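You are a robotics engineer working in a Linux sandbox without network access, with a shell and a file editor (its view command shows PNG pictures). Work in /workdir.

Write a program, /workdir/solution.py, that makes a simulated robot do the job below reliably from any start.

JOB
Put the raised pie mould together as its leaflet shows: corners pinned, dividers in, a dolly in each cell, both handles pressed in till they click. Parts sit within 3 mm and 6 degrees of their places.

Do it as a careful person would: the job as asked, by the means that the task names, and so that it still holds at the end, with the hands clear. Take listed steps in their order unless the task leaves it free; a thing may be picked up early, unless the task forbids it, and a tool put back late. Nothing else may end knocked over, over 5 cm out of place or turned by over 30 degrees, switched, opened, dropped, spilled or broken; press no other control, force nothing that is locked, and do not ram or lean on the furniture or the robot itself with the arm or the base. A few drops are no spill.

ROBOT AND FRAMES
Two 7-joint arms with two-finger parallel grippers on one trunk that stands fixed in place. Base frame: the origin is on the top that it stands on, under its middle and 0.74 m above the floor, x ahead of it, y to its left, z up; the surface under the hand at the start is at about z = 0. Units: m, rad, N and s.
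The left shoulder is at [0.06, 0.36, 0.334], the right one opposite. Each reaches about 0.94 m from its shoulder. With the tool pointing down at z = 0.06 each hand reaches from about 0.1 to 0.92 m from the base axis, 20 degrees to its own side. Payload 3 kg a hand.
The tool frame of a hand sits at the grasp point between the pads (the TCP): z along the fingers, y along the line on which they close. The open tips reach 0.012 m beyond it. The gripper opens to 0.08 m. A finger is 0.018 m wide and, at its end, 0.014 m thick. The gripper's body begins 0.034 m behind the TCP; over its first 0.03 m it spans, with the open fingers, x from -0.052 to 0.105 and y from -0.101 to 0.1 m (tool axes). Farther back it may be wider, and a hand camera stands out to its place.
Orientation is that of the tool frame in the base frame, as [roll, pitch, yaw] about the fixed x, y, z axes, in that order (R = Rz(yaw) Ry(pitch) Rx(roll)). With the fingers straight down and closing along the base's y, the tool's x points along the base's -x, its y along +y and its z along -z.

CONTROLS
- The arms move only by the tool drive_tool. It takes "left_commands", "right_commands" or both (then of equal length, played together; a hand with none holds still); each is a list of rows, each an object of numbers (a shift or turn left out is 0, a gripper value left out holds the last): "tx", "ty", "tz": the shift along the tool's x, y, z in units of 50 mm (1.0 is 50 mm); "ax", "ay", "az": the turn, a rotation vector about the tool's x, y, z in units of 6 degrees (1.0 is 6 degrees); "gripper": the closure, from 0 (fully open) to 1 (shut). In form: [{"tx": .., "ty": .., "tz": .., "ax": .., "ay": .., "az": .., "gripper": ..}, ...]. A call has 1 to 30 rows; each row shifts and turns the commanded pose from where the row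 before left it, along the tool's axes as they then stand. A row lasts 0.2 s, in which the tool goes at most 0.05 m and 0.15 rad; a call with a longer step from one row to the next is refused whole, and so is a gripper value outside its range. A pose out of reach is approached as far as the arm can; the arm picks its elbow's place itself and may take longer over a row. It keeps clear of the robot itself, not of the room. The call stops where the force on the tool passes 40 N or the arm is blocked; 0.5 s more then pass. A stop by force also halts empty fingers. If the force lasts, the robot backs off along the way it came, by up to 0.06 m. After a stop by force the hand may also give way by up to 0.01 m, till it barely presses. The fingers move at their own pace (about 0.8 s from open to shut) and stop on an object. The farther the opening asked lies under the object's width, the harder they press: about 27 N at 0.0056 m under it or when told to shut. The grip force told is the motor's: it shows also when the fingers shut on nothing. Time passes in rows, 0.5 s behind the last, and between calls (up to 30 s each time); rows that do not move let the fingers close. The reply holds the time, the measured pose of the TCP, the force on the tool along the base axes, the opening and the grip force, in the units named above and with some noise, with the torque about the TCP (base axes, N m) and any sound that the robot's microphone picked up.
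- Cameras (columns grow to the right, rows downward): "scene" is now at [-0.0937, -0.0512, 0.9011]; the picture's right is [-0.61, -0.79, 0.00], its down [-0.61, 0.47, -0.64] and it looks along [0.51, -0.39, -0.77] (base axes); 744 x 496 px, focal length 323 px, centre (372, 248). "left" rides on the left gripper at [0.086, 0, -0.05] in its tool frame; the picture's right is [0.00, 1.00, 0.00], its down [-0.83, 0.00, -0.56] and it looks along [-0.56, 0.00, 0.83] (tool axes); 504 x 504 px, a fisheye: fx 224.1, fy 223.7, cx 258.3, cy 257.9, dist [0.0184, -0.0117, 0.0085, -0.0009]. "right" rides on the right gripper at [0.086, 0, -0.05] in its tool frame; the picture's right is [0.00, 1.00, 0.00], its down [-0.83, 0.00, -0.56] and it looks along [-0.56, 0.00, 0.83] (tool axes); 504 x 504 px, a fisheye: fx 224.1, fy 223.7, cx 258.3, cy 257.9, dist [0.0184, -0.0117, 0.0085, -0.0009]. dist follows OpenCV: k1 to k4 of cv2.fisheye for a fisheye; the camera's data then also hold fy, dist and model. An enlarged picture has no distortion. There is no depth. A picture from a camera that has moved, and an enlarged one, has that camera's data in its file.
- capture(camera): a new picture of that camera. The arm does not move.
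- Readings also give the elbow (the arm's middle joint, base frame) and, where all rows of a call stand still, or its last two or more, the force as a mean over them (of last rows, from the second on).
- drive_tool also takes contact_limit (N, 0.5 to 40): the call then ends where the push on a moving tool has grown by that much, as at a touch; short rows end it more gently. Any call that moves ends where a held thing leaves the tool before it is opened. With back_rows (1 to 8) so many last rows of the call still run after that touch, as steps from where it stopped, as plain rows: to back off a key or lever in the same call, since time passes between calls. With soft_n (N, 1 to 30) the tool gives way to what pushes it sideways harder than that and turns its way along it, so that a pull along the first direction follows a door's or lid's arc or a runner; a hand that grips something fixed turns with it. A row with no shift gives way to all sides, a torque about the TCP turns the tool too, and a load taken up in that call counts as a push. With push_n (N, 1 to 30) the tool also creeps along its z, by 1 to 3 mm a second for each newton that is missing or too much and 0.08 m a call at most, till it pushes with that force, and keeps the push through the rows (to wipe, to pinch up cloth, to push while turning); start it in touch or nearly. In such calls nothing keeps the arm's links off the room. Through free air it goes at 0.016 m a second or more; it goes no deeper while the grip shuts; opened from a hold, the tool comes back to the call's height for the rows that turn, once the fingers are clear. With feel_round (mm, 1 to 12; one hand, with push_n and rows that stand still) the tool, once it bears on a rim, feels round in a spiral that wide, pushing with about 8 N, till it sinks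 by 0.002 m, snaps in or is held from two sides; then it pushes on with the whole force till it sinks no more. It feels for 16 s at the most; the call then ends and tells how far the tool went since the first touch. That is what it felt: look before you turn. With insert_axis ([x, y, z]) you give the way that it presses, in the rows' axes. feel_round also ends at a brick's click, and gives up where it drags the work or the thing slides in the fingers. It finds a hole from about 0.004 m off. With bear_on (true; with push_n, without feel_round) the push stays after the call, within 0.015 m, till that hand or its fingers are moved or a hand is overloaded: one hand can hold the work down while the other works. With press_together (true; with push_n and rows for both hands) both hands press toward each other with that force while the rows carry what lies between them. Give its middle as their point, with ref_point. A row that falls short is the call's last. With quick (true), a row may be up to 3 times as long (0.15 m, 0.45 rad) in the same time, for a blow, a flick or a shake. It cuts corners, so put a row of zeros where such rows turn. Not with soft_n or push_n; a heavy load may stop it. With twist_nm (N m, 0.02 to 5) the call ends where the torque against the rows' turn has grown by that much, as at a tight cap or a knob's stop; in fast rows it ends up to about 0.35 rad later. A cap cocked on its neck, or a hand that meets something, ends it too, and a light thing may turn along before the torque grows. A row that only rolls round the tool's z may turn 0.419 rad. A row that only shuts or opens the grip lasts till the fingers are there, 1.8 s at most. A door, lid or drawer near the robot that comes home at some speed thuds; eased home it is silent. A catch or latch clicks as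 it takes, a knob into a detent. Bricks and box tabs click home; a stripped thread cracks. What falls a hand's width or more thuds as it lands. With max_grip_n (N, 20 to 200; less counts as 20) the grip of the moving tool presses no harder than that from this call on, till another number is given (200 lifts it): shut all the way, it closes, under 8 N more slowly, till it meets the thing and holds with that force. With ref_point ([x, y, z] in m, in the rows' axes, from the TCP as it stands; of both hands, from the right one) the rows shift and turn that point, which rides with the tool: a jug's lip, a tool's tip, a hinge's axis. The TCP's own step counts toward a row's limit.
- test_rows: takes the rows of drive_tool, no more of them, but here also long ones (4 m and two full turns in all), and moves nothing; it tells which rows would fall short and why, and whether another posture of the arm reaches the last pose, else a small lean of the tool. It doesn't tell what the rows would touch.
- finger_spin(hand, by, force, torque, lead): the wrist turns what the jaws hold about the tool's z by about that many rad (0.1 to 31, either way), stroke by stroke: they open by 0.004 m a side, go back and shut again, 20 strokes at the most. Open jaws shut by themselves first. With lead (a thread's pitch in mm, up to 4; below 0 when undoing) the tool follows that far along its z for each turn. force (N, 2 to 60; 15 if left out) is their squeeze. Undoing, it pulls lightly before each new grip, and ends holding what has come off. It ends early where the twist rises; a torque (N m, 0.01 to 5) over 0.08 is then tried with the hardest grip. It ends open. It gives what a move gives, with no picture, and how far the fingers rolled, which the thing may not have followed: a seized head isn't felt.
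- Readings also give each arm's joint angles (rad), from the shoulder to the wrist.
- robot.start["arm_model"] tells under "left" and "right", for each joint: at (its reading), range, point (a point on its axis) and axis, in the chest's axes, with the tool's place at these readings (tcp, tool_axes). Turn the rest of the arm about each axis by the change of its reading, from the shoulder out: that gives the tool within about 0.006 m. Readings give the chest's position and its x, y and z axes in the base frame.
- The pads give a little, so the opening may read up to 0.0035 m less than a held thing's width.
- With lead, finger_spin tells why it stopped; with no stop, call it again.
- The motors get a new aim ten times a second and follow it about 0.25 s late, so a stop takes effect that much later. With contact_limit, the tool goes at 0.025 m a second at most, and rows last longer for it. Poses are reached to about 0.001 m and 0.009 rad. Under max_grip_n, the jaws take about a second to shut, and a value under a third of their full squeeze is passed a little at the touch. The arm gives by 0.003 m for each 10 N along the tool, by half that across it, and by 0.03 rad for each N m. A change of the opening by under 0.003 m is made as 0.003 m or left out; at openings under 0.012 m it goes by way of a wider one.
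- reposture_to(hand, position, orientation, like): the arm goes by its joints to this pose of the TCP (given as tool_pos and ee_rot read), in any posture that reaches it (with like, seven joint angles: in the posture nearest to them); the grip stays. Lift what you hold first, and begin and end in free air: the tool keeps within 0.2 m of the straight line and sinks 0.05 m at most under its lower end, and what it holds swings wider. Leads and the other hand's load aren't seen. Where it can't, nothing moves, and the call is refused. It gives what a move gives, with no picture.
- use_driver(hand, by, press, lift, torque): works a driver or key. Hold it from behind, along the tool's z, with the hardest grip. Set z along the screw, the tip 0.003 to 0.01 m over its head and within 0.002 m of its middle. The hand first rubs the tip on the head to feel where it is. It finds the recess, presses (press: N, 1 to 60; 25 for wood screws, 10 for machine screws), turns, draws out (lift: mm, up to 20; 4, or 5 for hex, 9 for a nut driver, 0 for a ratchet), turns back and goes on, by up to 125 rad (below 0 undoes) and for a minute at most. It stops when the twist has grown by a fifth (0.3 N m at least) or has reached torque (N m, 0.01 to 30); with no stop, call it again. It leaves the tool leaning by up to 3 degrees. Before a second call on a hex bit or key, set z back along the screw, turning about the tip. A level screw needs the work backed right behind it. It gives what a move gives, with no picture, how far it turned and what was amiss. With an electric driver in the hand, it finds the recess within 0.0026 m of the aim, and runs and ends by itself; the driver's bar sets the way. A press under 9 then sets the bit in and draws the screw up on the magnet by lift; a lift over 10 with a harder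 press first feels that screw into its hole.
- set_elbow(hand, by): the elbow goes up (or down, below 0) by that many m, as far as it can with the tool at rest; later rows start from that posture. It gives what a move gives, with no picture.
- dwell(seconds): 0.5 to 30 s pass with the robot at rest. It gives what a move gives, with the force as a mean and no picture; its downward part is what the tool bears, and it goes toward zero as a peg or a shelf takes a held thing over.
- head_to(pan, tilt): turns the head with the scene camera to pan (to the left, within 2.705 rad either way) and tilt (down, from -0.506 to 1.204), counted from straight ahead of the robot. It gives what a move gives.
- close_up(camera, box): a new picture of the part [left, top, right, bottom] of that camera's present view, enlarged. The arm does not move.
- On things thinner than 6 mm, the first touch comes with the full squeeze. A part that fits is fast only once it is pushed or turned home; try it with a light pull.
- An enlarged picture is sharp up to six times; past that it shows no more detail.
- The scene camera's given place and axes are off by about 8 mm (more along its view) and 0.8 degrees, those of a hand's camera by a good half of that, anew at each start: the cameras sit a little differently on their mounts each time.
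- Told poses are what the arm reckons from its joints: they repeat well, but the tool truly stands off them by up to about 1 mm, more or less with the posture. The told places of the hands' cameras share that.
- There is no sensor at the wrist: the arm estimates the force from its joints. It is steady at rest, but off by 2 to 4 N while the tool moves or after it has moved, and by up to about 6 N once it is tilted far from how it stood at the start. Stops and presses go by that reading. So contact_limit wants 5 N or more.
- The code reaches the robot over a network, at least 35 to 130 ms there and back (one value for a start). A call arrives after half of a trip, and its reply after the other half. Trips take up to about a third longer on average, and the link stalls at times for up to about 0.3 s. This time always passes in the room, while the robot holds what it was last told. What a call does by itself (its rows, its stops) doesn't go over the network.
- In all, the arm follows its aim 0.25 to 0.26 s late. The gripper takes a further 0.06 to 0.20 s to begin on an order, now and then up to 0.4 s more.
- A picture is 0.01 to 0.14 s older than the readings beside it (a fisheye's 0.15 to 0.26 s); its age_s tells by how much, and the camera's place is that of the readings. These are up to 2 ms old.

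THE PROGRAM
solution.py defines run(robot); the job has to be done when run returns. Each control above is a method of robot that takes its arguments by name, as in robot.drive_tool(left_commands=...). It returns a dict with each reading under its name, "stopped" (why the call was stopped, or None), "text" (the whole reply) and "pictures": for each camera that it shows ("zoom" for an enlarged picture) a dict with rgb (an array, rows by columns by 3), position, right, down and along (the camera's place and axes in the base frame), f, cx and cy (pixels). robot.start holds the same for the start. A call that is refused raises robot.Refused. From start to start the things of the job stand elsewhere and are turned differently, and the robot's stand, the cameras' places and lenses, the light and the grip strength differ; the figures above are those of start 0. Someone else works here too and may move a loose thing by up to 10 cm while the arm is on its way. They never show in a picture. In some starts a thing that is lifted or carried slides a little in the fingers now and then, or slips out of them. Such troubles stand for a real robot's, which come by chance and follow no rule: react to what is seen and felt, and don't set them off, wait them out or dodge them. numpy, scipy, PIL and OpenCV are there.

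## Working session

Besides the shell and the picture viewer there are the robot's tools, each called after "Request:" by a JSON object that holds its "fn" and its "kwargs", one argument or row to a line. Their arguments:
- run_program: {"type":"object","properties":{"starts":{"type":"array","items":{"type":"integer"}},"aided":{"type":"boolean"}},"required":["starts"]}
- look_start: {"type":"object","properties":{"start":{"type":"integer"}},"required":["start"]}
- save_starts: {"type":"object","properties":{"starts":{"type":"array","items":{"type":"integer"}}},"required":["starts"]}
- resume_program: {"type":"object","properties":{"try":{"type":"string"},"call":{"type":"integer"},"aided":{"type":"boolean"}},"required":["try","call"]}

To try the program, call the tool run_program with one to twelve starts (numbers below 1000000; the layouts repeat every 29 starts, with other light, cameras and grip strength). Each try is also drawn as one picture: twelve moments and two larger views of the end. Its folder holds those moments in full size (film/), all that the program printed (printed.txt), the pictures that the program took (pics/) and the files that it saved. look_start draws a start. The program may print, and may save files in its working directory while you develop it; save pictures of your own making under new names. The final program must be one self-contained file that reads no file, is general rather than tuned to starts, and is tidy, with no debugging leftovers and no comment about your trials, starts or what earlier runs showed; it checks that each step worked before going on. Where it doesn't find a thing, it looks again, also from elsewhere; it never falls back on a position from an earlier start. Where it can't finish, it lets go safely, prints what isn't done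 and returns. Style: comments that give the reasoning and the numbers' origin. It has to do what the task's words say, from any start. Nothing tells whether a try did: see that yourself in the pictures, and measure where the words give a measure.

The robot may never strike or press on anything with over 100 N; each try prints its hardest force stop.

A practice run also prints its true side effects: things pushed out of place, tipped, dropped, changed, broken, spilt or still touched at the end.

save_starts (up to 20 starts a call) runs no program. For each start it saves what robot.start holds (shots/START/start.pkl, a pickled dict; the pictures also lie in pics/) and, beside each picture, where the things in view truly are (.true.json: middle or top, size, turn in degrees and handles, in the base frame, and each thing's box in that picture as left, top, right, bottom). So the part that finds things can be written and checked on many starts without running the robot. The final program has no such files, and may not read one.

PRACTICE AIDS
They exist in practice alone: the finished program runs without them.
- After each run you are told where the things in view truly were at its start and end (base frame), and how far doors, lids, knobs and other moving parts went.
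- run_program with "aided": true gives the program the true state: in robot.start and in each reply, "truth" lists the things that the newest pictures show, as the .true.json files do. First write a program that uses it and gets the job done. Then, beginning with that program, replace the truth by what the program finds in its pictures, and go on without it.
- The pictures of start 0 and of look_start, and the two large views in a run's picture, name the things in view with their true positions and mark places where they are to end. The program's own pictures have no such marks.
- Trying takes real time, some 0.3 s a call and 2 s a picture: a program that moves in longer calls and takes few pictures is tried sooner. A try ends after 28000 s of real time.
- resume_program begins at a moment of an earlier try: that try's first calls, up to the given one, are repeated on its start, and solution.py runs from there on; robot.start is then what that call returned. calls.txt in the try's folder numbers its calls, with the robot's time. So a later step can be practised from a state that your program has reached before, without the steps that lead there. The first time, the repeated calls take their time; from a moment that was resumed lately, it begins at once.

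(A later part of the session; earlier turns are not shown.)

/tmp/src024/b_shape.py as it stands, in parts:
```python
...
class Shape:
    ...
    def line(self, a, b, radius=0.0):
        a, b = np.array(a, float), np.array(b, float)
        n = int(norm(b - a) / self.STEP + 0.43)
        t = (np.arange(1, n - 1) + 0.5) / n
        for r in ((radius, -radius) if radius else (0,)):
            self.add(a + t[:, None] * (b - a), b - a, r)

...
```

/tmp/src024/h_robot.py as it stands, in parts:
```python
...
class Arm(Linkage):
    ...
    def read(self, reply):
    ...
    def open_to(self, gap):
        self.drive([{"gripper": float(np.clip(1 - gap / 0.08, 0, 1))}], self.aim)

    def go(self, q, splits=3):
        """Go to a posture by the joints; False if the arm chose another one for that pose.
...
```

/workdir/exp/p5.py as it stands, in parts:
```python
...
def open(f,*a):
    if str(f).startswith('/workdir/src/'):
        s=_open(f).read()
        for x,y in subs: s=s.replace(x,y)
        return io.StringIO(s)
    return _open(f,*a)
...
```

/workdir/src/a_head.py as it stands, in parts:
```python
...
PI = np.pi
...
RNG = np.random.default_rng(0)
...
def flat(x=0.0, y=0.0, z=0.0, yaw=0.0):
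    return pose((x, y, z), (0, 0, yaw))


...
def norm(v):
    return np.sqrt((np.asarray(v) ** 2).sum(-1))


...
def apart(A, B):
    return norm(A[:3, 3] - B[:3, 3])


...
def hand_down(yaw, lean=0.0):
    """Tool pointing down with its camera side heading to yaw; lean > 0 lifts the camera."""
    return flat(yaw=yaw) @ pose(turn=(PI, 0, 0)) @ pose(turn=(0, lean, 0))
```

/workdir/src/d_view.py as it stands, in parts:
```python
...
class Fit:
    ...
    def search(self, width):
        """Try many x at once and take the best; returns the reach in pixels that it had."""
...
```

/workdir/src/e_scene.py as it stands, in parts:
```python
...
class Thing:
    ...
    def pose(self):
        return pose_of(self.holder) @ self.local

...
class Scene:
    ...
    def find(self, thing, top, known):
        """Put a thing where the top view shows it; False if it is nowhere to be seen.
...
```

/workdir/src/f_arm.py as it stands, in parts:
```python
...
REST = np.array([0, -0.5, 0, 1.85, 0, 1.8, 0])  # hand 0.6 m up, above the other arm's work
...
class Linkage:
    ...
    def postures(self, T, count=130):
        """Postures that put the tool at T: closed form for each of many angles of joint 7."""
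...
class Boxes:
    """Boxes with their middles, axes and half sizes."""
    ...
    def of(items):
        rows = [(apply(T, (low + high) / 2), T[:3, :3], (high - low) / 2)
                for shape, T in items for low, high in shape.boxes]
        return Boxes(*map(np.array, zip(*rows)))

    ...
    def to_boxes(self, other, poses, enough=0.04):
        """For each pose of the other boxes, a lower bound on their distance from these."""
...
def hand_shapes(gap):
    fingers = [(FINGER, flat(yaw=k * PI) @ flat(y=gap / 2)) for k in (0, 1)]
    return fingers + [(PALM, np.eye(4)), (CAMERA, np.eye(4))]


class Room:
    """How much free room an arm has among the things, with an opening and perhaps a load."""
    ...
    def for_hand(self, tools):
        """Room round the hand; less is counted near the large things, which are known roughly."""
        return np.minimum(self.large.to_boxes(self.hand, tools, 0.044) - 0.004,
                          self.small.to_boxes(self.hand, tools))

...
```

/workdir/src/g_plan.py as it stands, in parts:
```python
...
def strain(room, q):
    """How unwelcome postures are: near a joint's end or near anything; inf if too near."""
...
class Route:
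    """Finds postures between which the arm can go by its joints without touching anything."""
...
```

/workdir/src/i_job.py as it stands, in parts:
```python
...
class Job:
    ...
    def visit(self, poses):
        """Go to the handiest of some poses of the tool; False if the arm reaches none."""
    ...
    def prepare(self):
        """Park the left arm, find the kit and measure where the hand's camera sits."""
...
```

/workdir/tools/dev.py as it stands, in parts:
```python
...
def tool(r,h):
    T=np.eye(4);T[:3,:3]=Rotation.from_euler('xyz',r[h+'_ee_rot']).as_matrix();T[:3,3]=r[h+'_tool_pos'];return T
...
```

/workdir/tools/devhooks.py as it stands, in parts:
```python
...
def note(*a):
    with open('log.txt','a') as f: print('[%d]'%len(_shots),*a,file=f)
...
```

```bash
cd /workdir && sed -n 1,300p src/i_job.py
```

```text
# ------------------------------------------------------------------------------- job

# How far a fit may stray: (x, y, z in mm, turns in mrad).
STEADY = (0.7, 0.7, 0.5, 2, 2, 5)
TWISTED = (1.5, 1, 2, 30, 70, 20)

TOUCH = 8  # N; the force reading wanders by up to 4 N in a move


class Job:
    def __init__(self, robot):
        self.arm, idle = Arm(robot, "right"), Arm(robot, "left")
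        self.arm.other, idle.other = idle, self.arm
        self.scene = scene = Scene()
        _state['scene'] = self.scene  #dev
        self.over = None     # the pose from which the hand last came down
        self.bar = SURE      # support below which a thing counts as moved
        self.troubles = Trouble, robot.Refused
        # What is still to be found on the table, each with the kit that stands in it.
        self.unseen = [(Thing("leaflet", LEAFLET), []) for _ in range(2)]
        self.unseen += [(scene.base, []), (scene.rack, IN_RACK), (Thing("tray", TRAY), []),
                        (scene.block, IN_BLOCK)]
        self.unseen += [(Thing(DOLLY.name, DOLLY.shape, kind=DOLLY), []) for _ in range(3)]

    @property
    def held(self):
        return next(iter(self.scene.riders(self.arm)), None)

    # ---- getting about

    def room(self):
        load = (self.held.shape, self.held.local) if self.held else None
        return Room(self.scene, self.arm, self.arm.gap, self.held, load)

    def travel(self, q):
        self.over = None
        arm, room = self.arm, self.room()
        for _ in range(3):
            exact = all(map(arm.go, Route(room, arm.q, q).find()))
            there = np.allclose(arm.aim, arm.chain(q)[8])
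            if exact or there and np.isfinite(strain(room, arm.q[None])[0]):
                self.over = arm.aim
                return
        arm.shunned.append(q)
        raise Trouble("the arm does not take the posture that was planned")

    def visit(self, poses):
        """Go to the handiest of some poses of the tool; False if the arm reaches none."""
        room = self.room()
        q = np.vstack([self.arm.postures(T) for T in poses])
        if len(q):
            cost = strain(room, q) + 0.2 * norm(q - self.arm.q) + abs(q[:, 2])
            cost[room.for_hand(self.arm.chain(q)[:, 8]) < 0.02] = np.inf
            if np.isfinite(cost.min()):
                self.travel(q[cost.argmin()])
                return True
        return False

    def approach(self, T):
        """Go down to T: quickly above the tallest things, then feeling the way."""
        arm = self.arm
        quick = backed(T, max(0.108 - self.room().hand.lowest(T[None])[0], 0.004))
        free = quick[2, 3] > arm.aim[2, 3] - 0.015 or arm.line(quick)
        if not (free and arm.line(T, contact_limit=TOUCH)):
            raise Trouble("the hand met something on its way down")
        if apart(arm.tool, T) > 0.004:
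            arm.shunned.append(arm.q)
            raise Trouble("the arm fell short")

    def lower(self, T, point, close):
        """Go down to T so that a point of the tool ends close to its line; False at a touch.

        The joints' friction leaves a miss that hardly changes while the way stays the same.
        So the hand steps aside first, and always arrives from above.
        """
        arm, aim = self.arm, T
        for _ in range(4):
            lag = (apply(arm.aim, point) - apply(arm.tool, point))[:2]
            aim = flat(*0.6 * (lag - (aim - T)[:2, 3])) @ aim
            above = backed(aim, max(apart(arm.aim, aim), 0.006))
            if not arm.line(above, aim, contact_limit=TOUCH):
                return False
            miss = apply(T, point) - apply(arm.tool, point)
            note('      miss', (miss * 1000).round(1), 'lag', (lag * 1000).round(1), (turn_of(inv(T) @ arm.tool) * 1000).round(), arm.force)
            if norm(miss) > 0.005:
                arm.shunned.append(arm.q)
                raise Trouble("the arm fell short")
            if norm(miss[:2]) < close:
                break
        return True

    def rise(self):
        """Go back up to the height from which the hand came."""
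        arm = self.arm
        if self.over is not None and self.over[2, 3] > arm.aim[2, 3] + 0.002:
            steep = (backed(arm.aim, 1) - arm.aim)[2, 3]
            if not arm.line(backed(arm.aim, (self.over - arm.aim)[2, 3] / steep)):
                self.feel_grip()
                raise Trouble("the hand was stopped on its way up")

    # ---- looking

    def overview(self, again):
        """Whole pictures from above the table; the second time from other sides."""
        views = []
        for y in (-0.42, -0.18, 0.08) if not again else (0.0, -0.3, -0.46, -0.7):
            views += self.picture_from_above(y, again)
        return views

    def picture_from_above(self, y, again=False):
        # 0.34 m up the hand is above the leaflets, and the camera sees the table's whole depth.
        poses = [flat(0.42, y, 0.34) @ hand_down(PI, 0.3)]
        if again:
            poses = [flat(x, y, 0.28) @ hand_down(yaw, 0.4)
                     for x in (0.3, 0.38) for yaw in (-PI / 2, 0, PI / 2)]
        ready = self.visit(poses) and (self.arm.calibrated or self.arm.calibrate())
        return [self.arm.look()] if ready else []

    def survey(self):
        """Find whatever is not known yet, or no longer where it was."""
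        scene, views = self.scene, []
        for again in (False, True):
            views += self.overview(again)
            if not views:
                continue
            if scene.side is UNSEEN:
                scene.side = TopView(views).table_side() or UNSEEN
            if scene.side is not UNSEEN and scene.side < -0.73 and not again:
                views += self.picture_from_above(-0.6)
            scene.first_views = scene.first_views or views[:]
            missing = self.find_all(TopView(views, self.held))
            if not missing and scene.side is not UNSEEN:
                return
        raise Trouble(f"the {missing or 'edge of the table'} is not to be seen")

    def find_all(self, top):
        """Bring the scene up to date from a top view; returns the name of what is missing."""
        scene = self.scene
        for thing in scene.present():
            if thing.astray and not thing.holder:
                scene.lose(thing)
            elif not thing.holder:
                fit = scene.measure_on_table(thing, top.nearest(thing.pose))
                if fit.support > (0 if thing.shape in (LEAFLET, TRAY) else SURE):
                    thing.put(on_table(fit.pose), None)
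                elif not scene.find(thing, top, True):
                    if not thing.kind:
                        return thing.name
                    scene.lose(thing)
        while self.unseen:
            thing, kit = self.unseen[0]
            group = [thing] + [Thing(kind.name, kind.shape, T, thing, kind) for kind, T in kit]
            scene.things += group
            if not scene.find(thing, top, False):
                del scene.things[-len(group):]
                if thing.shape not in (LEAFLET, TRAY) or not scene.things:  # not the other kit's
                    return thing.name
            elif thing.shape is LEAFLET:  # it leans on the back wall
                scene.back = min(scene.back, thing.corners()[:, 0].max())
            elif thing.shape in (RACK, TRAY):
                scene.left = thing.corners()[:, 1].max() + 0.02
            del self.unseen[0]
        return next((part.name for part in scene.things if part.lost and not self.seek(part, top)),
                    None)

    def look_round(self, middle, size):
        """Close pictures of a spot from three sides, each about 25 degrees off the vertical."""
        views = []
        for side in np.arange(3) * 2 * PI / 3 + PI:
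            for off in 0.1, 0.04:
                eye = flat(*middle[:2], 0.22 + middle[2], side) @ flat(off) @ flat(yaw=-side)
                if self.visit([eye @ hand_down(yaw, lean) @ pose(-self.arm.mount[:3, 3])
                               for yaw in np.arange(8) * PI / 4 for lean in (0.1, 0.35)]):
                    views.append(self.arm.look(middle + size * SIDES))
                    break
        return views

    def seek(self, part, top):
        """Find a lost part, however it lies: look closely wherever it seems to be."""
        scene, size = self.scene, norm(np.ptp(part.shape.corners(), axis=0)) / 2
        for guess in itertools.islice(suspects(scene, part, top), 4):
            middle = apply(guess, part.shape.middle())
            views = self.look_round(middle, size + 0.01)
            if views:
                spots = middle[:2] + RNG.normal(0, 0.008, (3000, 2))
                guesses = [guess] + Hunt(scene, part, views).best(spots, 40000)
                fit = scene.measure_freely(part, views, guesses)
                note('SEEK', part.name, apply(fit.pose, part.shape.middle()), fit.pose[2, :3], fit.support, fit.evidence)
                if fit.support > self.bar:
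                    scene.settle(part, fit.pose)
                    return True
        return False

    def prepare(self):
        """Park the left arm, find the kit and measure where the hand's camera sits."""
        arm, idle, scene = self.arm, self.arm.other, self.scene
        if abs(idle.q - REST).max() > 0.3:
            for q in np.r_[idle.q[0], -0.3, 0, 2.1, 0, 1.3, idle.q[6]], REST:  # draw in, then swing
                for posture in Route(Room(scene, idle, idle.gap), idle.q, q).find():
                    idle.go(posture)
        self.survey()

    def locate(self, thing):
        """Measure anew, from above, where a thing stands on the table; returns the picture."""
        view = self.arm.look(thing.corners())
        if not thing.astray:
            thing.put(on_table(thing.pose), None)
        fit = self.scene.measure_on_table(thing, [view])
        if fit.support < self.bar:  # what stands in it has some play
            fit = self.scene.measure_on_table(thing, [view], alone=True)
        if fit.support < self.bar:
            raise Trouble(f"the {thing.name} is not where it was")
        thing.put(fit.pose, None)
        return view

    def feel_grip(self):
        if self.held and self.arm.gap < 0.5 * self.held.width:
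            raise Trouble(f"the {self.held.name} has slipped out of the fingers")

    def see_grip(self, view):
        """Measure how the held part sits in the fingers: as before, slid or twisted.

        Seen edge-on or half hidden, a part fits the picture in many poses.  So the old pose
        is given up only where its edges are missing and another pose fits clearly better.
        """
        arm, part = self.arm, self.held
        self.feel_grip()
        part.put(arm.tool @ part.taken, arm)
        pads = flat(*arm.tool[:3, 3], np.arctan2(-arm.tool[0, 1], arm.tool[1, 1]))
        fit = functools.partial(self.scene.measure, part, [view], pivot=pads)
        roll = 14 if part.kind is PIN else 5  # flat pads align all but a pin's short head
        best = fit((1.5, 0.6, 1.2, roll, 10, 6), starts=[np.eye(4)] * 4)
        slides = [flat(z=z * MM) for z in (13, 7, -6, -10, -13, -16, -20, -26)]
        others = fit((1.5, 0.6, 2.2, roll, 12, 6), starts=slides), fit(TWISTED, starts=[np.eye(4)] * 3)
        other = max(others, key=lambda f: f.support)
        if other.support > max(1.13 - best.doubt, SURE):
            best, part.taken = other, inv(arm.tool) @ other.pose
            note('   SLID', others.index(other))
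        # From above the camera judges heights to 4 mm only; the slot it stood in tells better.
        part.put(raised(best.pose, (arm.tool @ part.taken - best.pose)[2, 3]), arm)

    # ---- moving a part

    def grasp(self, plan):
        """Shut the fingers on a part; returns where it stood, or None if the plan is stale."""
        arm, scene, part = self.arm, self.scene, plan.part
        arm.open_to(plan.width + TAKE_PLAY)
        self.travel(plan.over_part)
        planned = part.pose
        self.locate(part.holder or part)
        if apart(planned, part.pose) > 0.01 or abs(yaw_of(inv(planned) @ part.pose)) > 0.12:
            note('STALE')
            return None

        def grip():  # the pads set upright a part that leans in its slot
            return (part.pose if part.astray else upright(part.pose, plan.grip[2, 3])) @ plan.grip

        self.approach(backed(grip(), 0.028))
        view = arm.look(part.corners())
        fit = (scene.measure(part, [view], part.kind.play) if part.holder
               else scene.measure_on_table(part, [view]))
        if fit.support < self.bar - (0.15 if part.holder else 0.05):
            raise Trouble(f"the {part.name} is not under the fingers")
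        slot = part.local
        part.put(fit.pose, part.holder)
        T, part.local = grip(), slot if part.holder else part.local
        if not self.lower(T, np.zeros(3), 0.0012):
            raise Trouble(f"the fingers met something at the {part.name}")
        arm.open_to(0)
        note('   gap', arm.gap, arm.force)
        if not -0.0035 < arm.gap - plan.width < 0.003 or arm.gap < 0.0015:
            raise Trouble(f"the fingers shut to {arm.gap / MM:.1f} mm on the {part.name}")
        return fit.pose

    def take(self, plan):
        arm, part = self.arm, plan.part
        stood = self.grasp(plan)
        if stood is None:
            return
        miss = inv(arm.tool) @ stood @ plan.grip
        # The pads draw the part into their middle plane; within that it stays as it stood.
        part.taken = pose(miss[:3, 3] * [1, 0, 1], turn_of(miss) * [0, 1, 0]) @ inv(plan.grip)
        part.put(arm.tool @ part.taken, arm)
        part.width, part.astray = plan.width, False
        if not arm.line(backed(arm.aim, 0.028), contact_limit=25):  # a pin stands 26 mm deep
            raise Trouble(f"the {part.name} did not come out freely")
        self.rise()
        self.feel_grip()

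    def insert(self, plan):
        """Lower the held part into its place; True if it went all the way."""
        arm, scene, part, holder = self.arm, self.scene, plan.part, plan.holder

        def goal(above):
            return pose_of(holder) @ plan.place @ flat(z=above) @ inv(part.local)

        def height():
            self.feel_grip()
            return (part.pose - pose_of(holder) @ plan.place)[2, 3]
```

```bash
cd /workdir && sed -n 300,540p src/i_job.py
```

```text
        def look_down(by):
            view = arm.look(np.vstack([part.corners(), part.corners() - [0, 0, by]]))
            self.see_grip(view)
            return view

        gates = part.kind.gates if holder else [0.008]
        look_down(0.015)
        above = self.locate(holder) if holder else None
        self.approach(goal(gates[0] + 0.009))
        view = look_down(height())
        if holder:  # by its own edges: what stands in it has half a millimetre of play
            holder.put(scene.measure(holder, [above, view], STEADY, alone=True).pose, None)
        short = early(part.kind, inv(part.local))

        def sink(force):
            # The hand aims too deep, so that it is the seat that stops it, and slowly at the end.
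            levels = [short] if short else np.array([4, 2, 0, -2, -4, -8]) * MM
            steps = [raised(arm.aim, level - height()) for level in levels if level < height()]
            return not steps or arm.line(*steps, contact_limit=force)

        def stuck():
            """On a rim.  A part that binds deep down is left in, or it would lift a wall out."""
            note('   binds', height() * 1000, arm.force) if height() > short + 0.004 else 0
            return height() > min(gates[-1] / 2, 0.025)

        if all(self.lower(goal(gate + 0.003), part.local[:3, 3], 0.0007) for gate in gates):
            sink(TOUCH)
        if holder and stuck():  # a chamfer that meets the rim has to nudge the loose base first
            sink(TOUCH + 4)
        for _ in range(2):      # a pin has two knuckles to find
            if holder and stuck() and arm.feel_in(12):
                sink(TOUCH)
            else:
                break
        note('   seat', (inv(pose_of(holder) @ plan.place) @ part.pose)[:3, 3] * 1000, arm.force)
        seated = not stuck() and height() > short - 0.005
        arm.line(arm.tool)
        return seated

    def press(self, done):
        """Push down by 2 mm (7 N) at a time till done() holds; a catch takes up to 25 N."""
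        arm = self.arm
        for _ in range(14):
            if done() or arm.force[2] > 30 or not arm.line(raised(arm.aim, -0.002)):
                break
            note('   press', arm.tool[2, 3], arm.force, arm.clicks)
        arm.line(arm.tool)
        return done()

    def let_go(self, top, width):
        """Open the fingers and draw their tips a centimetre above the given height."""
        arm = self.arm
        arm.open_to(width + PUT_PLAY)
        if not arm.line(backed(arm.aim, top + 0.012 - fingertip(arm.aim)[2]), step=0.008):
            raise Trouble("the fingers caught on something")

    def put(self, plan):
        arm, scene, part = self.arm, self.scene, plan.part
        clicks, in_base = arm.clicks, plan.holder is scene.base
        for _ in range(3):
            self.travel(plan.over_place)
            if self.insert(plan) or arm.clicks > clicks:
                break
            if not arm.line(raised(arm.aim, 0.015), step=0.003, contact_limit=20):
                self.feel_grip()
                break  # it sticks: the rest is done from the top
            self.rise()
        else:
            raise Trouble(f"the {part.name} does not go into its place")
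        short, top = early(part.kind, inv(part.local)), part.corners()[:, 2].max()
        pushed = (part.pose - pose_of(plan.holder) @ plan.place)[:2, 3]
        if in_base and part.kind is HANDLE:
            part.clicked = self.press(lambda: arm.clicks > clicks)
        if in_base and part.kind is LONG:  # at the inner sides of their slots they wedge a divider
            arm.line(pose(0.0012 * part.pose[:3, 1]) @ arm.aim)
        part.put(pose_of(plan.holder) @ plan.place, plan.holder)
        self.let_go(top, plan.width)
        if in_base:
            if norm(pushed) > 0.002:
                self.locate(scene.base)
            part.home = not short and (part.clicked or part.kind is not HANDLE) and self.sits(part)
            if not part.home:
                self.press_on_top(part)
        self.rise()

    def sits(self, part):
        """Whether the camera sees a part within the task's 3 mm and 6 degrees of its place."""
        fit = self.scene.measure(part, [self.arm.look(part.corners())], part.kind.play)
        return fit.support > LIKELY and norm(fit.x[:3]) < 0.003 and norm(fit.x[3:]) < np.radians(6)

    def press_on_top(self, part):
        """Press a part home with the shut fingertips, and feel that it stands at its height."""
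        arm, clicks = self.arm, self.arm.clicks
        arm.open_to(0)
        if arm.gap > 0.0015:
            raise Trouble("there is something between the fingers")
        top = apply(part.pose, part.shape.bounds()[1] * [0, 0, 1])
        T = pose(top - fingertip(arm.aim)) @ arm.aim
        arm.line(raised(T, (arm.aim - T)[2, 3]), raised(T, -0.008), contact_limit=TOUCH)
        if part.kind is HANDLE and not part.clicked:
            part.clicked = self.press(lambda: arm.clicks > clicks)
        elif (arm.tool - T)[2, 3] > 0.0015:
            self.press(lambda: (arm.tool - T)[2, 3] < 0.0005)
        note('   patted', (arm.tool - T)[2, 3], arm.force)
        if abs((arm.tool - T)[2, 3]) > 0.003:
            self.scene.lose(part)
            raise Trouble(f"the {part.name} does not sit in its place")
        if part.kind is HANDLE and not part.clicked:
            raise Trouble("the handle did not click")
        part.home = True

    def press_again(self, part):
        """Go back to a part that stands in its place but is not known to be home."""
        self.arm.open_to(0)
        self.travel(plan_press(self.scene, self.arm, part))
        self.locate(self.scene.base)
        self.press_on_top(part)
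        self.rise()

    def tow(self, plan):
        """Drag the base by a part that stands in it."""
        arm, base = self.arm, self.scene.base
        if self.grasp(plan) is None:
            raise Trouble("the base has been moved")
        start, end = on_table(base.pose), inv(base.pose) @ plan.place
        held = inv(start) @ arm.aim
        path = tow_path(start, np.r_[end[:2, 3], 0, yaw_of(end)])
        free = arm.line(*[T @ held for T in path], contact_limit=20)
        note('   towed', arm.force, arm.gap, arm.tool[:3, 3] - arm.aim[:3, 3])
        arm.line(arm.tool)
        base.put(on_table(arm.tool @ inv(held)), None)
        self.let_go(plan.part.corners()[:, 2].max(), plan.width)
        self.rise()
        self.locate(base)
        if not free:
            raise Trouble("the base did not slide freely")

    # ---- the whole

    def get_clear(self):
        """Take the hand up after a step that went wrong."""
        arm, part = self.arm, self.held
        arm.line(arm.aim)
        if part and arm.gap < 0.5 * part.width:
            self.scene.lose(part)
        elif not part:
            arm.open_to(arm.gap + PUT_PLAY)
        self.rise()

    def persist(self, step):
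        """Do a step; after trouble look again and repeat it, with less trust in the first look."""
        self.bar, trouble = SURE, None
        for _ in range(6):
            try:
                if trouble:
                    print(f"Looking again, because {trouble}.")
                    note('TROUBLE', trouble)
                    self.get_clear()
                    self.survey()
                return step()
            except self.troubles as error:
                trouble, self.bar = error, max(self.bar - 0.06, 0.3)
        raise trouble

    def make_room(self):
        """Drag the base to where the rest is easier to reach; False if it is best left alone."""
        parts = self.scene.riders(self.scene.base)
        for kind in HANDLE, LONG, SHORT:
            part = next((part for part in parts if part.kind is kind and part.home), None)
            if part:
                plan = plan_tow(self.scene, self.arm, part)
                if plan:
                    self.tow(plan)
                return bool(plan)
        return False

    def work_on(self, kind):
        """Do the next thing that the parts of a kind need."""
        scene = self.scene
        for part in scene.riders(scene.base):
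            if not part.home:
                self.press_again(part)
        if not scene.loose(kind):
            return
        plan = plan_next(scene, self.arm, kind)
        if not plan:
            if self.held or not self.make_room():
                raise Trouble(f"the hand has no way to move a {kind.name}")
            return
        note('MOVE', kind.name, plan.holder and plan.holder.name, plan.place[:2, 3], 'cost %.1f lean %.2f' % (plan.cost, np.arcsin(plan.grip[2, 0])), plan.over_part.round(1), plan.over_place.round(1), 't', _state['time'])
        if not self.held:
            self.take(plan)
        if self.held:
            self.put(plan)

    def undone(self):
        """The parts that are not home yet, in the leaflet's order."""
        return [part for kind in ORDER for part in self.scene.things
                if part.kind is kind and not part.home]

    def assemble(self):
        self.persist(self.prepare)
        towing = [SHORT, LONG, HANDLE]  # the first of each pair gives the hand a grip on the base
        for _ in range(60):  # fifteen parts, a few of them moved twice, and ample to spare
            if not self.undone():
                return
            kind = self.undone()[0].kind
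            if kind in towing and len(self.scene.loose(kind)) == 1:
                towing.remove(kind)
                self.persist(self.make_room)
            self.persist(functools.partial(self.work_on, kind))
        raise Trouble("the work does not get on")

    def withdraw(self):
        """Set down what the hand still holds, and take the hand well above the work."""
        with contextlib.suppress(*self.troubles):
            self.get_clear()
            if self.held:
                spots = free_spots(self.scene, self.held)
                plans = (plan_transfer(self.scene, self.arm, self.held, holder, [T])
                         for holder, T in spots)
                for plan in itertools.islice(filter(None, plans), 1):
                    self.put(plan)
        with contextlib.suppress(*self.troubles):
            self.picture_from_above(-0.3)


def run(robot):
    job = Job(robot)
    try:
        job.assemble()
        print("The mould is together: every part is in its place and both handles have clicked.")
    except job.troubles as trouble:
        left = collections.Counter(part.name for part in job.undone())
        names = ", ".join(f"{count} x {name}" for name, count in left.items())
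        print(f"Not finished, because {trouble}. Not in place: {names or 'all parts'}.")
        note('GAVE UP', trouble)
    job.withdraw()
```

```bash
cd /workdir && cat tools/resume.py exp/x7.py exp/u2.py exp/u8.py exp/u9.py tools/ed.py
```

```text
import json
_init=Job.__init__
def _restored(job,robot):
    if robot.start['time']<1: return _init(job,robot)
    C=json.load(open('/workdir/cases.json'));key=min(C,key=lambda k:abs(C[k][0]-robot.start['time'])*.001+norm(np.array(C[k][1])-robot.start['right_joint angles']))
    run,shot,*name=key.split(':');S=pickle.load(open(f'/workdir/runs/{run}/shots.pkl','rb'));s=S[int(shot)];note('CASE',key,robot.start['time'],C[key][0])
    for c in ('right','left'): robot.start.setdefault('pictures',{}).update(robot.capture(camera=c)['pictures'])
    _init(job,robot);sc=job.scene;job.arm.mount=s['mount'];job.arm.calibrated=True
    job.unseen=[] if any(n=='tray' for n,T,h in s['things']) else [(Thing('tray',TRAY),[])]
    sc.side,sc.back,sc.left=s['room'];KD={k.name:k for k in ORDER};H=dict(base=sc.base,rack=sc.rack,block=sc.block,tray=Thing('tray',TRAY),right=job.arm,left=job.arm.other)
    for n,T,h in s['things']:
        t=H.get(n) or Thing(n,KD[n].shape if n in KD else LEAFLET,kind=KD.get(n));t.put(T,None);sc.things.append(t)
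    for t,(n,T,h) in zip(sc.things,s['things']):
        if h: t.put(T,H[h]);t.home=t.clicked=h=='base'
        if h in('left','right'): t.taken=t.local;t.width=H[h].gap
    for t,f in zip(sc.things,s.get('flags',[])): t.lost,t.astray,t.home=f
    if name: sc.lose(max((t for t in sc.things if t.name==name[0] and not t.holder),key=lambda t:t.pose[2,3]))
    for x in S[:8]:
        if x['data'].get('model')=='fisheye' and abs(x['tool'][2,3]-.34)<.01 and x['gap']<.05 and not x['things']:
            sc.first_views.append(View({**x['data'],'rgb':cv2.imdecode(x['png'],1)},x['camera']));_shots.append(x)
Job.__init__=_restored
def _asm(self):
    self.arm.open_to(.04);self.survey()
Job.assemble=_asm
Job.withdraw=lambda s:None
exec(open('/workdir/exp/u1.py').read().split("if __name__")[0])
CASES=[('020_start125',8,'short wall'),('020_start122',76,'dolly'),('020_start127',67,'dolly'),('019_start95',24,'long wall'),('019_start100',26,'long wall'),('018_start96',96,'handle'),('024_start131',8,'short wall'),('024_start133',62,'divider'),('024_start137',15,'short wall'),('024_start138',8,'short wall')]
def case(run,i0,name):
    S=shots(run);ov=lambda i:S[i]['data'].get('model')=='fisheye' and abs(S[i]['tool'][2,3]-.34)<.01
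    idx=[i for i in range(i0,min(i0+7,len(S))) if ov(i)][:4];idx=[i for k,i in enumerate(idx) if all(apart(S[i]['tool'],S[j]['tool'])>.02 for j in idx[:k])]
    ref=[max((j for j in range(8) if ov(j) and apart(S[i]['tool'],S[j]['tool'])<.01)) for i in idx]
    sc=fullscene(S[idx[-1]+1]) if idx[-1]+1<len(S) else fullscene(S[idx[-1]])
    c=[t for t in sc.things if t.name==name and not t.holder] or [t for t in sc.things if t.name==name and t.holder is sc.base]
    s0=fullscene(S[idx[0]]);part=max(c,key=lambda t:s0.things[sc.things.index(t)].pose[2,3]);part.lost=True;part.put(s0.things[sc.things.index(part)].pose,None)
    return S,idx,ref,sc,part
if __name__=='__main__':
  ims=[]
  for c in CASES:
    S,idx,ref,sc,part=case(*c)
    print(c,idx,ref,[(round(apart(S[i]['camera'],S[j]['camera'])*1000,1),round(norm(turn_of(inv(S[i]['camera'])@S[j]['camera']))*1000)) for i,j in zip(idx,ref)])
    k=np.argmin([abs(S[i]['tool'][1,3]-part.pose[1,3]) for i in idx]);a,b=sview(S[idx[k]]),sview(S[ref[k]])
    d=cv2.GaussianBlur(a.log-b.log,(0,0),.7);d-=np.median(d[40:300,100:400],(0,1))
    e=np.repeat((np.clip(norm(d)/.6,0,1)*255).astype(np.uint8)[...,None],3,2)
    ims.append(np.hstack([draw(a,[],1)[60:330,90:420],e[60:330,90:420]]));cv2.putText(ims[-1],c[0],(3,14),0,.45,(255,255,0))
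  sheet(ims,2)
exec(open('/workdir/exp/u5.py').read().split("\nif __name__")[0])
import os
TR=pickle.load(open('/tmp/tray.pkl','rb')) if os.path.exists('/tmp/tray.pkl') else {}
def full(c):
    sc,part,arm=loaded(c);t=Thing('tray',TRAY);sc.things.append(t)
    if c[0] not in TR:
        S,idx,ref,*_=case(*c);sc.left+=.15;sc.find(t,TopView([sview(S[i]) for i in ref]),False);TR[c[0]]=t.pose;pickle.dump(TR,open('/tmp/tray.pkl','wb'))
    t.put(TR[c[0]],None);sc.left=t.corners()[:,1].max()
    return sc,part,arm
if __name__=='__main__':
  ims=[]
  for c in CASES:
    sc,part,arm=full(c);t=time.time();w=way_to_take(sc,arm,part);G=stray_grips(w,part);t1=time.time()-t
    ok=[(i,g) for i,g in enumerate(G[:1500]) if len(w(part.pose@g[1],g[2])[0])]
    print(c[0],'hand',len(G),'arm',len(ok),[(i,round(g[0],1),g[2]) for i,g in ok[:1]],'%.0fs %.0fs'%(t1,time.time()-t))
    ims.append(plot(sc,part,[(s,part.pose@g[1]@T,(0,0,255)) for i,g in ok[:1] for s,T in hand_shapes(g[2]+.01)],txt=c[0],S=800,N=330))
  sheet(ims,4)
exec(open('/workdir/exp/u5.py').read().split("\nif __name__")[0])
import os
def sought(run):
    S=shots(run);sc=fullscene(S[-1]);part=next(t for t in sc.things if t.lost);V=[sview(s) for s in S[-3:]];f=f'/tmp/pose_{run}.npy'
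    if not os.path.exists(f):
        m=np.array(re.findall(r'SEEK.*?\[(.*?)\]',open(glob.glob(f'/workdir/runs/{run}/log.txt')[0]).read())[-1].split(),float)
        np.save(f,sc.measure_freely(part,V,Hunt(sc,part,V).best(m[:2]+RNG.normal(0,.008,(3000,2)),40000)).pose)
    sc.settle(part,np.load(f));return sc,part,arms(S[-1]['q']),V
if __name__=='__main__':
  ims=[]
  for run in sys.argv[1:]:
    sc,part,arm,V=sought(run);w=way_to_take(sc,arm,part);G=stray_grips(w,part)
    ok=[(i,g) for i,g in enumerate(G[:500]) if len(w(part.pose@g[1],g[2])[0])];print(run,len(G),len(ok),[(i,round(g[0],1),g[2]) for i,g in ok[:1]])
    ims+=[draw(v,[(part.shape,inv(v.camera)@part.pose,sc.screens(v,part))],.66) for v in V]+[plot(sc,part,[(s,part.pose@g[1]@T,(0,0,255)) for i,g in ok[:1] for s,T in hand_shapes(g[2]+.01)],txt=run,S=800,N=330)]
  sheet(ims,4)
def sub(f,*pairs):
    f='/workdir/src/'+f if '/' not in f else f
    s=open(f).read()
    for a,b in zip(pairs[::2],pairs[1::2]):
        assert s.count(a)==1,(f,a,s.count(a))
        s=s.replace(a,b)
    open(f,'w').write(s)
def between(f,a,b,new):
    f='/workdir/src/'+f;s=open(f).read();assert s.count(a)==1,(a,s.count(a));i=s.index(a);j=s.index(b,i) if b else len(s)
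    open(f,'w').write(s[:i]+new+s[j:])
```

```bash
cd /workdir && cat tools/dev.py tools/build.py | head -170; cat exp/u4.py | head -50
```

```text
import pickle,sys,time
import glob
note=print
for f in sorted(glob.glob('/workdir/src/*.py')): exec(compile(open(f).read(),f,'exec'))
np.set_printoptions(precision=3,suppress=True,linewidth=200)
def told(p):
    T=np.eye(4);R=np.stack([p['right'],p['down'],p['along']],1);u,_,v=np.linalg.svd(R);T[:3,:3]=u@v;T[:3,3]=p['position'];return T
def tool(r,h):
    T=np.eye(4);T[:3,:3]=Rotation.from_euler('xyz',r[h+'_ee_rot']).as_matrix();T[:3,3]=r[h+'_tool_pos'];return T
def six(x): return pose(x[:3],x[3:6])
def draw(view,items,sc=2,txt=''):
    im=cv2.resize((255*(view.rgb/255.)**.75).astype(np.uint8),None,fx=sc,fy=sc,interpolation=cv2.INTER_CUBIC)
    for k,(shape,T,scr) in enumerate(items):
        for u in seen_edges(view,shape,T,scr)[1]:
            x,y=np.rint((u+.5)*sc-.5).astype(int); im[y,x]=[(0,255,0),(255,0,255),(0,255,255),(255,255,0)][k%4]
    cv2.putText(im,txt,(3,14),0,.45,(255,255,0))
    return im
def sheet(ims,cols,f='/workdir/view/a.png'):
    h=max(i.shape[0] for i in ims);w=max(i.shape[1] for i in ims)
    ims=[np.pad(i,((0,h-i.shape[0]),(0,w-i.shape[1]),(0,0))) for i in ims]
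    while len(ims)%cols: ims.append(ims[0]*0)
    cv2.imwrite(f,np.vstack([np.hstack(ims[i:i+cols]) for i in range(0,len(ims),cols)])[...,::-1])
def dimfit(make,dims,sig,sights,spread,x0=None,its=(4,3,2,1.5,1,1)):
    "sights: (view, place(x), screens); joint fit of dims (dict, mm) and x"
    keys=list(sig);x=np.zeros(len(spread)) if x0 is None else x0.copy();d0=dict(dims);dims=dict(dims)
    for gate in its:
        sh=make(**dims);alt=[make(**{**dims,k:dims[k]+1e-4}) for k in keys];A=[];r=[];w=[]
        for view,place,scr in sights:
            T=place(x);eye=inv(T)[:3,3];con=lambda s:s.points+s.radius[:,None]*unit(np.cross(s.along,s.points-eye))
            P,uv,run=seen_edges(view,sh,T,scr)
            if not len(P): continue
            from scipy.spatial import cKDTree
            idx=cKDTree(con(sh)).query(P)[1];n=run[:,::-1]*[-1,1]
            J=[((view.pixels(apply(place(x+d),P))-uv)*n).sum(1)/1e-6 for d in 1e-6*np.eye(len(x))]+[((view.pixels(apply(T,con(s)[idx]))-uv)*n).sum(1)/1e-4 if len(s.points)==len(sh.points) else 0*idx for s in alt]
            c=edge_strength(view,uv,run,np.full(len(P),10.),81);l,m,rr=c[:,:-2],c[:,1:-1],c[:,2:]
            wh=(np.arange(1,80)-40+np.clip((rr-l)/np.maximum(2*(2*m-l-rr),1e-9),-1,1))/4
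            near=((m>l)&(m>=rr))*m*m/(m*m+.035**2)*np.exp(-.5*(wh/gate)**2);k=near.argmax(1);i=np.arange(len(P))
            A.append(np.stack(J,1));r.append(wh[i,k]);w.append(near[i,k])
        A,r,w=map(np.concatenate,(A,r,w));pr=np.r_[spread,[sig[k] for k in keys]]**-2.
        H=(A.T*w)@A+np.diag(pr);s=np.linalg.solve(H,(A.T*w)@r-pr*np.r_[x,[dims[k]-d0[k] for k in keys]])
        x+=s[:len(x)]
        for k,v in zip(keys,s[len(x):]): dims[k]+=v
    print('support %.2f rms %.2f'%(w.mean(),np.sqrt((w*r*r).sum()/w.sum())),' '.join('%s=%.2f(%.2f)'%(k,dims[k],e) for k,e in zip(keys,np.sqrt(np.diag(np.linalg.inv(H)))[len(x):])))
    return dims,x
sys.path.insert(0,'/workdir/tools')
from plot import truth
def tpose(t): return flat(*t['centre'][:2],t['foot_top_z'][0],np.radians(t['yaw']))
def calview(p,run):
    M,Mn=pickle.load(open('/workdir/exp/mount.pkl','rb'))[run,p['hand']];return View(p,told(p)@inv(Mn)@M)
keep=lambda *a:None
SH={'leaflet':LEAFLET,'base':BASE,'rack':RACK,'block':BLOCK,'tray':TRAY,**{k.name:k.shape for k in ORDER}};KD={k.name:k for k in ORDER}
def shots(run):
    return pickle.load(open(sorted(glob.glob(f'/workdir/runs/*{run}/shots.pkl'))[-1],'rb'))
def sview(s):
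    return View({**s['data'],'rgb':cv2.imdecode(s['png'],1)},s['camera'],[(sh,inv(s['mount'])@T) for sh,T in hand_shapes(s['gap'])[:3]])
def sscene(s):
    sc=Scene();sc.things=[Thing(n,SH[n],T,None,KD.get(n)) for n,T,h in s['things']]
    for t,(n,T,h) in zip(sc.things,s['things']):
        t.held=h=='right'
        if h and h not in('left','right'): t.put(T,next(o for o in sc.things if o.name==h))
    for t,f in zip(sc.things,s.get('flags',[])): t.lost,t.astray,t.home=f
    if s['room']: sc.side,sc.back,sc.left=s['room']
    return sc
def overlay(v,sc,scale=1.5,txt=''):
    it=[(t.shape,inv(v.camera)@t.pose) for t in sc.things]
    return draw(v,[(*a,v.hand+[b for b in it if b is not a]) for a in it],scale,txt)
"""build.py dev|final [extra.py]: concatenates src/*.py into solution.py"""
import sys,glob,re
mode=sys.argv[1]
s=''.join(open(f).read().strip('\n')+'\n\n\n' for f in sorted(glob.glob('/workdir/src/*.py'))).rstrip('\n')+'\n'
if mode=='final':
    s='\n'.join(l for l in s.split('\n') if not re.match(r'\s*(note|keep)\(',l) and not l.endswith('#dev'))
else:
    s+='\n\n'+open('/workdir/tools/devhooks.py').read()
    for f in sys.argv[2:]: s+='\n\n'+open(f).read()
compile(s,'solution.py','exec')
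open('/workdir/solution.py','w').write(s)
exec(open('/workdir/exp/u2.py').read().split("\nif __name__")[0])
H=pickle.load(open('/tmp/hunt.pkl','rb'));ims=[];out={}
def arms(q):
    a,b=Linkage('right'),Linkage('left');a.q,b.q=q,REST;a.other,b.other=b,a;a.gap=b.gap=.08;return a
if __name__=='__main__':
  for c in CASES:
    S,idx,ref,sc,part=case(*c);views=[sview(S[i]) for i in range(idx[0],min(idx[0]+8,len(S))) if S[i]['data'].get('model')=='fisheye']
    part.put(H[c[0]][0],None);part.lost=False
    fit=sc.measure(part,views,(3,3,5,100,100,50),pivot=pose(apply(part.pose,part.shape.middle())),starts=[flat(z=z) for z in (0,0,.005,.005,.01,.01)]);part.put(fit.pose,None);out[c[0]]=fit.pose
    arm=arms(S[idx[0]]['q']);t=time.time();G=stray_grips(part);w=way_to_take(sc,arm,part)
    hand=[g for g in G if w.room(g[2]).for_hand(np.array([backed(part.pose@g[1],z) for z in np.linspace(0,LIFT,16)])).min()>HAND_ROOM]
    ok=[g for g in hand if len(w(part.pose@g[1],g[2])[0])]
    print(c[0],apply(part.pose,part.shape.middle()),'grips',len(G),'hand',len(hand),'arm',len(ok),[(round(g[0],1),g[2]) for g in ok[:1]],'%.0fs'%(time.time()-t))
  pickle.dump(out,open('/tmp/poses.pkl','wb'))
```

```bash
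cd /workdir && cat tools/devhooks.py && cat > exp/x8.py <<'EOF'
def _asm(self):
    self.prepare()
    arm,idle,sc=self.arm,self.arm.other,self.scene;robot=arm.robot
    arm.open_to(.02);idle.open_to(.02)
    F=lambda T:Boxes.of([(s,T@t) for s,t in hand_shapes(.02)[:2]]);B=lambda T:Boxes.of([(s,T@t) for s,t in hand_shapes(.02)[2:3]]);C=lambda T:Boxes.of([(s,T@t) for s,t in hand_shapes(.02)[3:]]);I=np.eye(4)
    for yaw,lean in ((PI,0.),(PI/2,1.3)):
      self.visit([flat(.35,-.08,.3)@hand_down(yaw,lean)]);n=0
      for k in range(400):
        T=pose(arm.tool[:3,3]+RNG.normal(0,.025,3))@Rotation_T(RNG)
        room=Room(sc,idle,.02);P=T@flat(z=-.12)
        if room.for_hand(P[None])[0]<.039: continue
        q=idle.postures(P)
        if not len(q): continue
        c=strain(room,q)+.3*norm(q-idle.q)
        if c.min()>1.5: continue
        try:
            for p in Route(room,idle.q,q[c.argmin()]).find(): idle.go(p)
        except Trouble as e: note('T',e);continue
        r=robot.test_rows(left_commands=[{'tz':.12}]*30);t=r['text']
        m=re.search(r'ows? (\d+)',t);i=int(m[1]) if m else 30
        E=idle.aim@flat(z=.006*(i-.5))
        note('TEST',i,'ff fp pf pp cam',[round(x*1000) for x in [a(arm.tool).to_boxes(b(I),E[None],.1)[0] for a,b in((F,F),(F,B),(B,F),(B,B))]+[min(a(arm.tool).to_boxes(b(I),E[None],.1)[0] for a,b in((C,F),(C,B),(C,C),(B,C),(F,C)))]],t[:260] if n<2 else t[20:150])
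        n+=1
        if n>=9: break
      for p in Route(Room(sc,idle,.02),idle.q,REST).find(): idle.go(p)
def Rotation_T(R):
    return pose(turn=Rotation.random(random_state=int(R.integers(1e9))).as_rotvec())
Job.assemble=_asm
Job.withdraw=lambda s:None
EOF
python tools/build.py dev exp/x8.py
```

```text
import pickle,time,traceback
np.set_printoptions(precision=3,suppress=True,linewidth=250)
_log=[];_shots=[];_state={}
def note(*a):
    with open('log.txt','a') as f: print('[%d]'%len(_shots),*a,file=f)
def keep(arm,view):
    sc=_state.get('scene')
    _shots.append(dict(data={k:v for k,v in view.data.items() if k!='rgb'},png=cv2.imencode('.png',view.rgb)[1],camera=view.camera,mount=arm.mount,told_mount=arm.told_mount,gap=arm.gap,q=arm.q,tool=arm.tool,
        flags=[(t.lost,t.astray,t.home) for t in sc.things] if sc else [],lq=arm.other.q,things=[(t.name,t.pose,t.holder.name if t.holder else None) for t in sc.things] if sc else [],room=(sc.side,getattr(sc,'back',None),getattr(sc,'left',None)) if sc else None))
def hook(*a): pass
def save(): pickle.dump(_shots,open('shots.pkl','wb'))
if 'run' in globals():
    _run=run
    def run(robot):
        t=time.process_time()
        try: _run(robot)
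        except Exception: print(traceback.format_exc()[-150:]);note(traceback.format_exc())
        note('cpu',time.process_time()-t);save()
```

Request:
{"fn": "run_program", "kwargs": {
  "starts": [4]
}}

```text
start 4: the program ran to its end; ended at 116 s after 70 calls; force stops 0; side effects: none; picture: runs/029_start4/film.png
truly, at the start (base frame, m): mould base middle [0.378, -0.201, 0.007], turned -92.0 degrees; long mould wall middle [0.261, 0.079, 0.044], turned -80.0 degrees; short mould wall middle [0.192, 0.124, 0.044], turned -80.0 degrees; copper divider middle [0.133, 0.113, 0.048], turned -80.0 degrees; long mould wall middle [0.32, 0.09, 0.044], turned -80.0 degrees; short mould wall middle [0.212, 0.014, 0.044], turned -80.0 degrees; copper divider middle [0.153, 0.003, 0.048], turned -80.0 degrees; corner pin middle [0.402, -0.405, 0.048], turned -92.0 degrees; corner pin middle [0.4, -0.449, 0.048], turned -92.0 degrees; corner pin middle [0.448, -0.406, 0.048], turned -92.0 degrees; corner pin middle [0.446, -0.449, 0.048], turned -92.0 degrees; pie dolly middle [0.105, -0.142, 0.045], turned -143.0 degrees; pie dolly middle [0.239, -0.141, 0.045], turned 30.0 degrees; pie dolly middle [0.407, -0.535, 0.045], turned 96.0 degrees; mould handle middle [0.358, -0.384, 0.043], turned -2.0 degrees; mould handle middle [0.355, -0.466, 0.043], turned -2.0 degrees
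truly, at the end (base frame, m): mould base middle [0.378, -0.201, 0.007], turned -92.0 degrees; long mould wall middle [0.261, 0.079, 0.044], turned -80.0 degrees; short mould wall middle [0.192, 0.124, 0.044], turned -80.0 degrees; copper divider middle [0.133, 0.113, 0.048], turned -80.0 degrees; long mould wall middle [0.32, 0.09, 0.044], turned -80.0 degrees; short mould wall middle [0.212, 0.014, 0.044], turned -80.0 degrees; copper divider middle [0.153, 0.003, 0.048], turned -80.0 degrees; corner pin middle [0.402, -0.405, 0.048], turned -92.0 degrees; corner pin middle [0.4, -0.449, 0.048], turned -92.0 degrees; corner pin middle [0.448, -0.406, 0.048], turned -92.0 degrees; corner pin middle [0.446, -0.449, 0.048], turned -92.0 degrees; pie dolly middle [0.105, -0.142, 0.045], turned -143.0 degrees; pie dolly middle [0.239, -0.141, 0.045], turned 30.0 degrees; pie dolly middle [0.407, -0.535, 0.045], turned 96.0 degrees; mould handle middle [0.358, -0.384, 0.043], turned -2.0 degrees; mould handle middle [0.355, -0.466, 0.043], turned -2.0 degrees
The mould is together: every part is in its place and both handles have clicked.
```

```bash
cd /workdir && grep -A1 -E "TEST|Trace| T " runs/029_start4/log.txt | grep -v route | cut -c1-330 | grep -v '^--' | head -30
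```

```text
[6] TEST 30 ff fp pf pp cam [0, 0, 0, 0, 0] every row is in reach
[6] TEST 30 ff fp pf pp cam [40, 20, 9, 0, 0] every row is in reach
[6] TEST 30 ff fp pf pp cam [21, 0, 32, 30, 0] h
[6] TEST 30 ff fp pf pp cam [0, 0, 0, 0, 0] h
[6] TEST 30 ff fp pf pp cam [8, 0, 0, 0, 1] h
[6] TEST 30 ff fp pf pp cam [11, 0, 3, 0, 7] h
[6] TEST 30 ff fp pf pp cam [0, 0, 0, 0, 0] h
[6] TEST 30 ff fp pf pp cam [20, 0, 45, 5, 56] h
[6] TEST 30 ff fp pf pp cam [0, 0, 23, 0, 40] h
[6] TEST 30 ff fp pf pp cam [9, 0, 0, 0, 2] every row is in reach
[6] TEST 30 ff fp pf pp cam [0, 0, 1, 0, 0] every row is in reach
[6] TEST 30 ff fp pf pp cam [0, 0, 2, 0, 0] h
[6] TEST 30 ff fp pf pp cam [0, 0, 7, 0, 0] h
[6] TEST 30 ff fp pf pp cam [7, 0, 0, 0, 0] h
[6] TEST 30 ff fp pf pp cam [0, 0, 0, 0, 0] h
[6] TEST 30 ff fp pf pp cam [0, 0, 0, 0, 0] h
[6] TEST 30 ff fp pf pp cam [0, 0, 25, 0, 0] h
[6] TEST 30 ff fp pf pp cam [11, 0, 0, 0, 0] h
```

```bash
cd /workdir && python - <<'EOF'
exec(open('tools/ed.py').read())
s=open('exp/x8.py').read()
i=s.index("        r=robot.test_rows");j=s.index("        note('TEST'")
s=s[:i]+"""        S=idle.aim;zs=np.arange(0,.18,.002);fr=room.large.to_boxes(room.hand,np.array([S@flat(z=z) for z in zs]))
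        if fr.min()>.008: continue
        i=zs[(fr<.008).argmax()-1];idle.line(S@flat(z=i),contact_limit=8);t=' '*20+idle.stop;E=idle.tool;i=round((i-apart(S,E))*1000);idle.line(S)
"""+s[j:]
open('exp/x8.py','w').write(s)
EOF
python tools/build.py dev exp/x8.py
```

```text
(no output)
```

Request:
{"fn": "run_program", "kwargs": {
  "starts": [4]
}}

```text
start 4: the program ran to its end; ended at 209 s after 88 calls; force stops 0; side effects: none; picture: runs/030_start4/film.png
truly, at the start (base frame, m): mould base middle [0.378, -0.201, 0.007], turned -92.0 degrees; long mould wall middle [0.261, 0.079, 0.044], turned -80.0 degrees; short mould wall middle [0.192, 0.124, 0.044], turned -80.0 degrees; copper divider middle [0.133, 0.113, 0.048], turned -80.0 degrees; long mould wall middle [0.32, 0.09, 0.044], turned -80.0 degrees; short mould wall middle [0.212, 0.014, 0.044], turned -80.0 degrees; copper divider middle [0.153, 0.003, 0.048], turned -80.0 degrees; corner pin middle [0.402, -0.405, 0.048], turned -92.0 degrees; corner pin middle [0.4, -0.449, 0.048], turned -92.0 degrees; corner pin middle [0.448, -0.406, 0.048], turned -92.0 degrees; corner pin middle [0.446, -0.449, 0.048], turned -92.0 degrees; pie dolly middle [0.105, -0.142, 0.045], turned -143.0 degrees; pie dolly middle [0.239, -0.141, 0.045], turned 30.0 degrees; pie dolly middle [0.407, -0.535, 0.045], turned 96.0 degrees; mould handle middle [0.358, -0.384, 0.043], turned -2.0 degrees; mould handle middle [0.355, -0.466, 0.043], turned -2.0 degrees
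truly, at the end (base frame, m): mould base middle [0.378, -0.201, 0.007], turned -92.0 degrees; long mould wall middle [0.261, 0.079, 0.044], turned -80.0 degrees; short mould wall middle [0.192, 0.124, 0.044], turned -80.0 degrees; copper divider middle [0.133, 0.113, 0.048], turned -80.0 degrees; long mould wall middle [0.32, 0.09, 0.044], turned -80.0 degrees; short mould wall middle [0.212, 0.014, 0.044], turned -80.0 degrees; copper divider middle [0.153, 0.003, 0.048], turned -80.0 degrees; corner pin middle [0.402, -0.405, 0.048], turned -92.0 degrees; corner pin middle [0.4, -0.449, 0.048], turned -92.0 degrees; corner pin middle [0.448, -0.406, 0.048], turned -92.0 degrees; corner pin middle [0.446, -0.449, 0.048], turned -92.0 degrees; pie dolly middle [0.105, -0.142, 0.045], turned -143.0 degrees; pie dolly middle [0.239, -0.141, 0.045], turned 30.0 degrees; pie dolly middle [0.407, -0.535, 0.045], turned 96.0 degrees; mould handle middle [0.358, -0.384, 0.043], turned -2.0 degrees; mould handle middle [0.355, -0.466, 0.043], turned -2.0 degrees
The mould is together: every part is in its place and both handles have clicked.
```

```bash
cd /workdir && grep -E "TEST|Trace|Error| T " runs/030_start4/log.txt | cut -c1-200 | head -30
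```

```text
[6] TEST 0 ff fp pf pp cam [39, 81, 13, 24, 9]                     
[6] TEST 0 ff fp pf pp cam [30, 74, 41, 45, 40]                     
[6] TEST 0 ff fp pf pp cam [25, 29, 41, 10, 75] 
[6] TEST 0 ff fp pf pp cam [23, 55, 32, 16, 84] 
[6] TEST 0 ff fp pf pp cam [40, 84, 8, 29, 66] 
[6] TEST 0 ff fp pf pp cam [84, 100, 10, 46, 74] 
[6] TEST -1 ff fp pf pp cam [37, 49, 25, 9, 80] 
[6] TEST 0 ff fp pf pp cam [17, 31, 36, 35, 43] 
[6] TEST 0 ff fp pf pp cam [25, 70, 35, 32, 83] 
[6] TEST 0 ff fp pf pp cam [9, 52, 41, 9, 50]                     
[6] TEST 1 ff fp pf pp cam [44, 87, 32, 47, 9]                     
[6] TEST 0 ff fp pf pp cam [17, 60, 39, 45, 32] 
[6] TEST 0 ff fp pf pp cam [32, 76, 45, 29, 82] 
[6] TEST 0 ff fp pf pp cam [37, 78, 52, 59, 8] 
[6] TEST 0 ff fp pf pp cam [30, 74, 39, 37, 77] 
[6] TEST 0 ff fp pf pp cam [16, 60, 9, 53, 19] 
[6] TEST 0 ff fp pf pp cam [23, 63, 34, 9, 31] 
[6] TEST 0 ff fp pf pp cam [50, 92, 51, 50, 9] 
```

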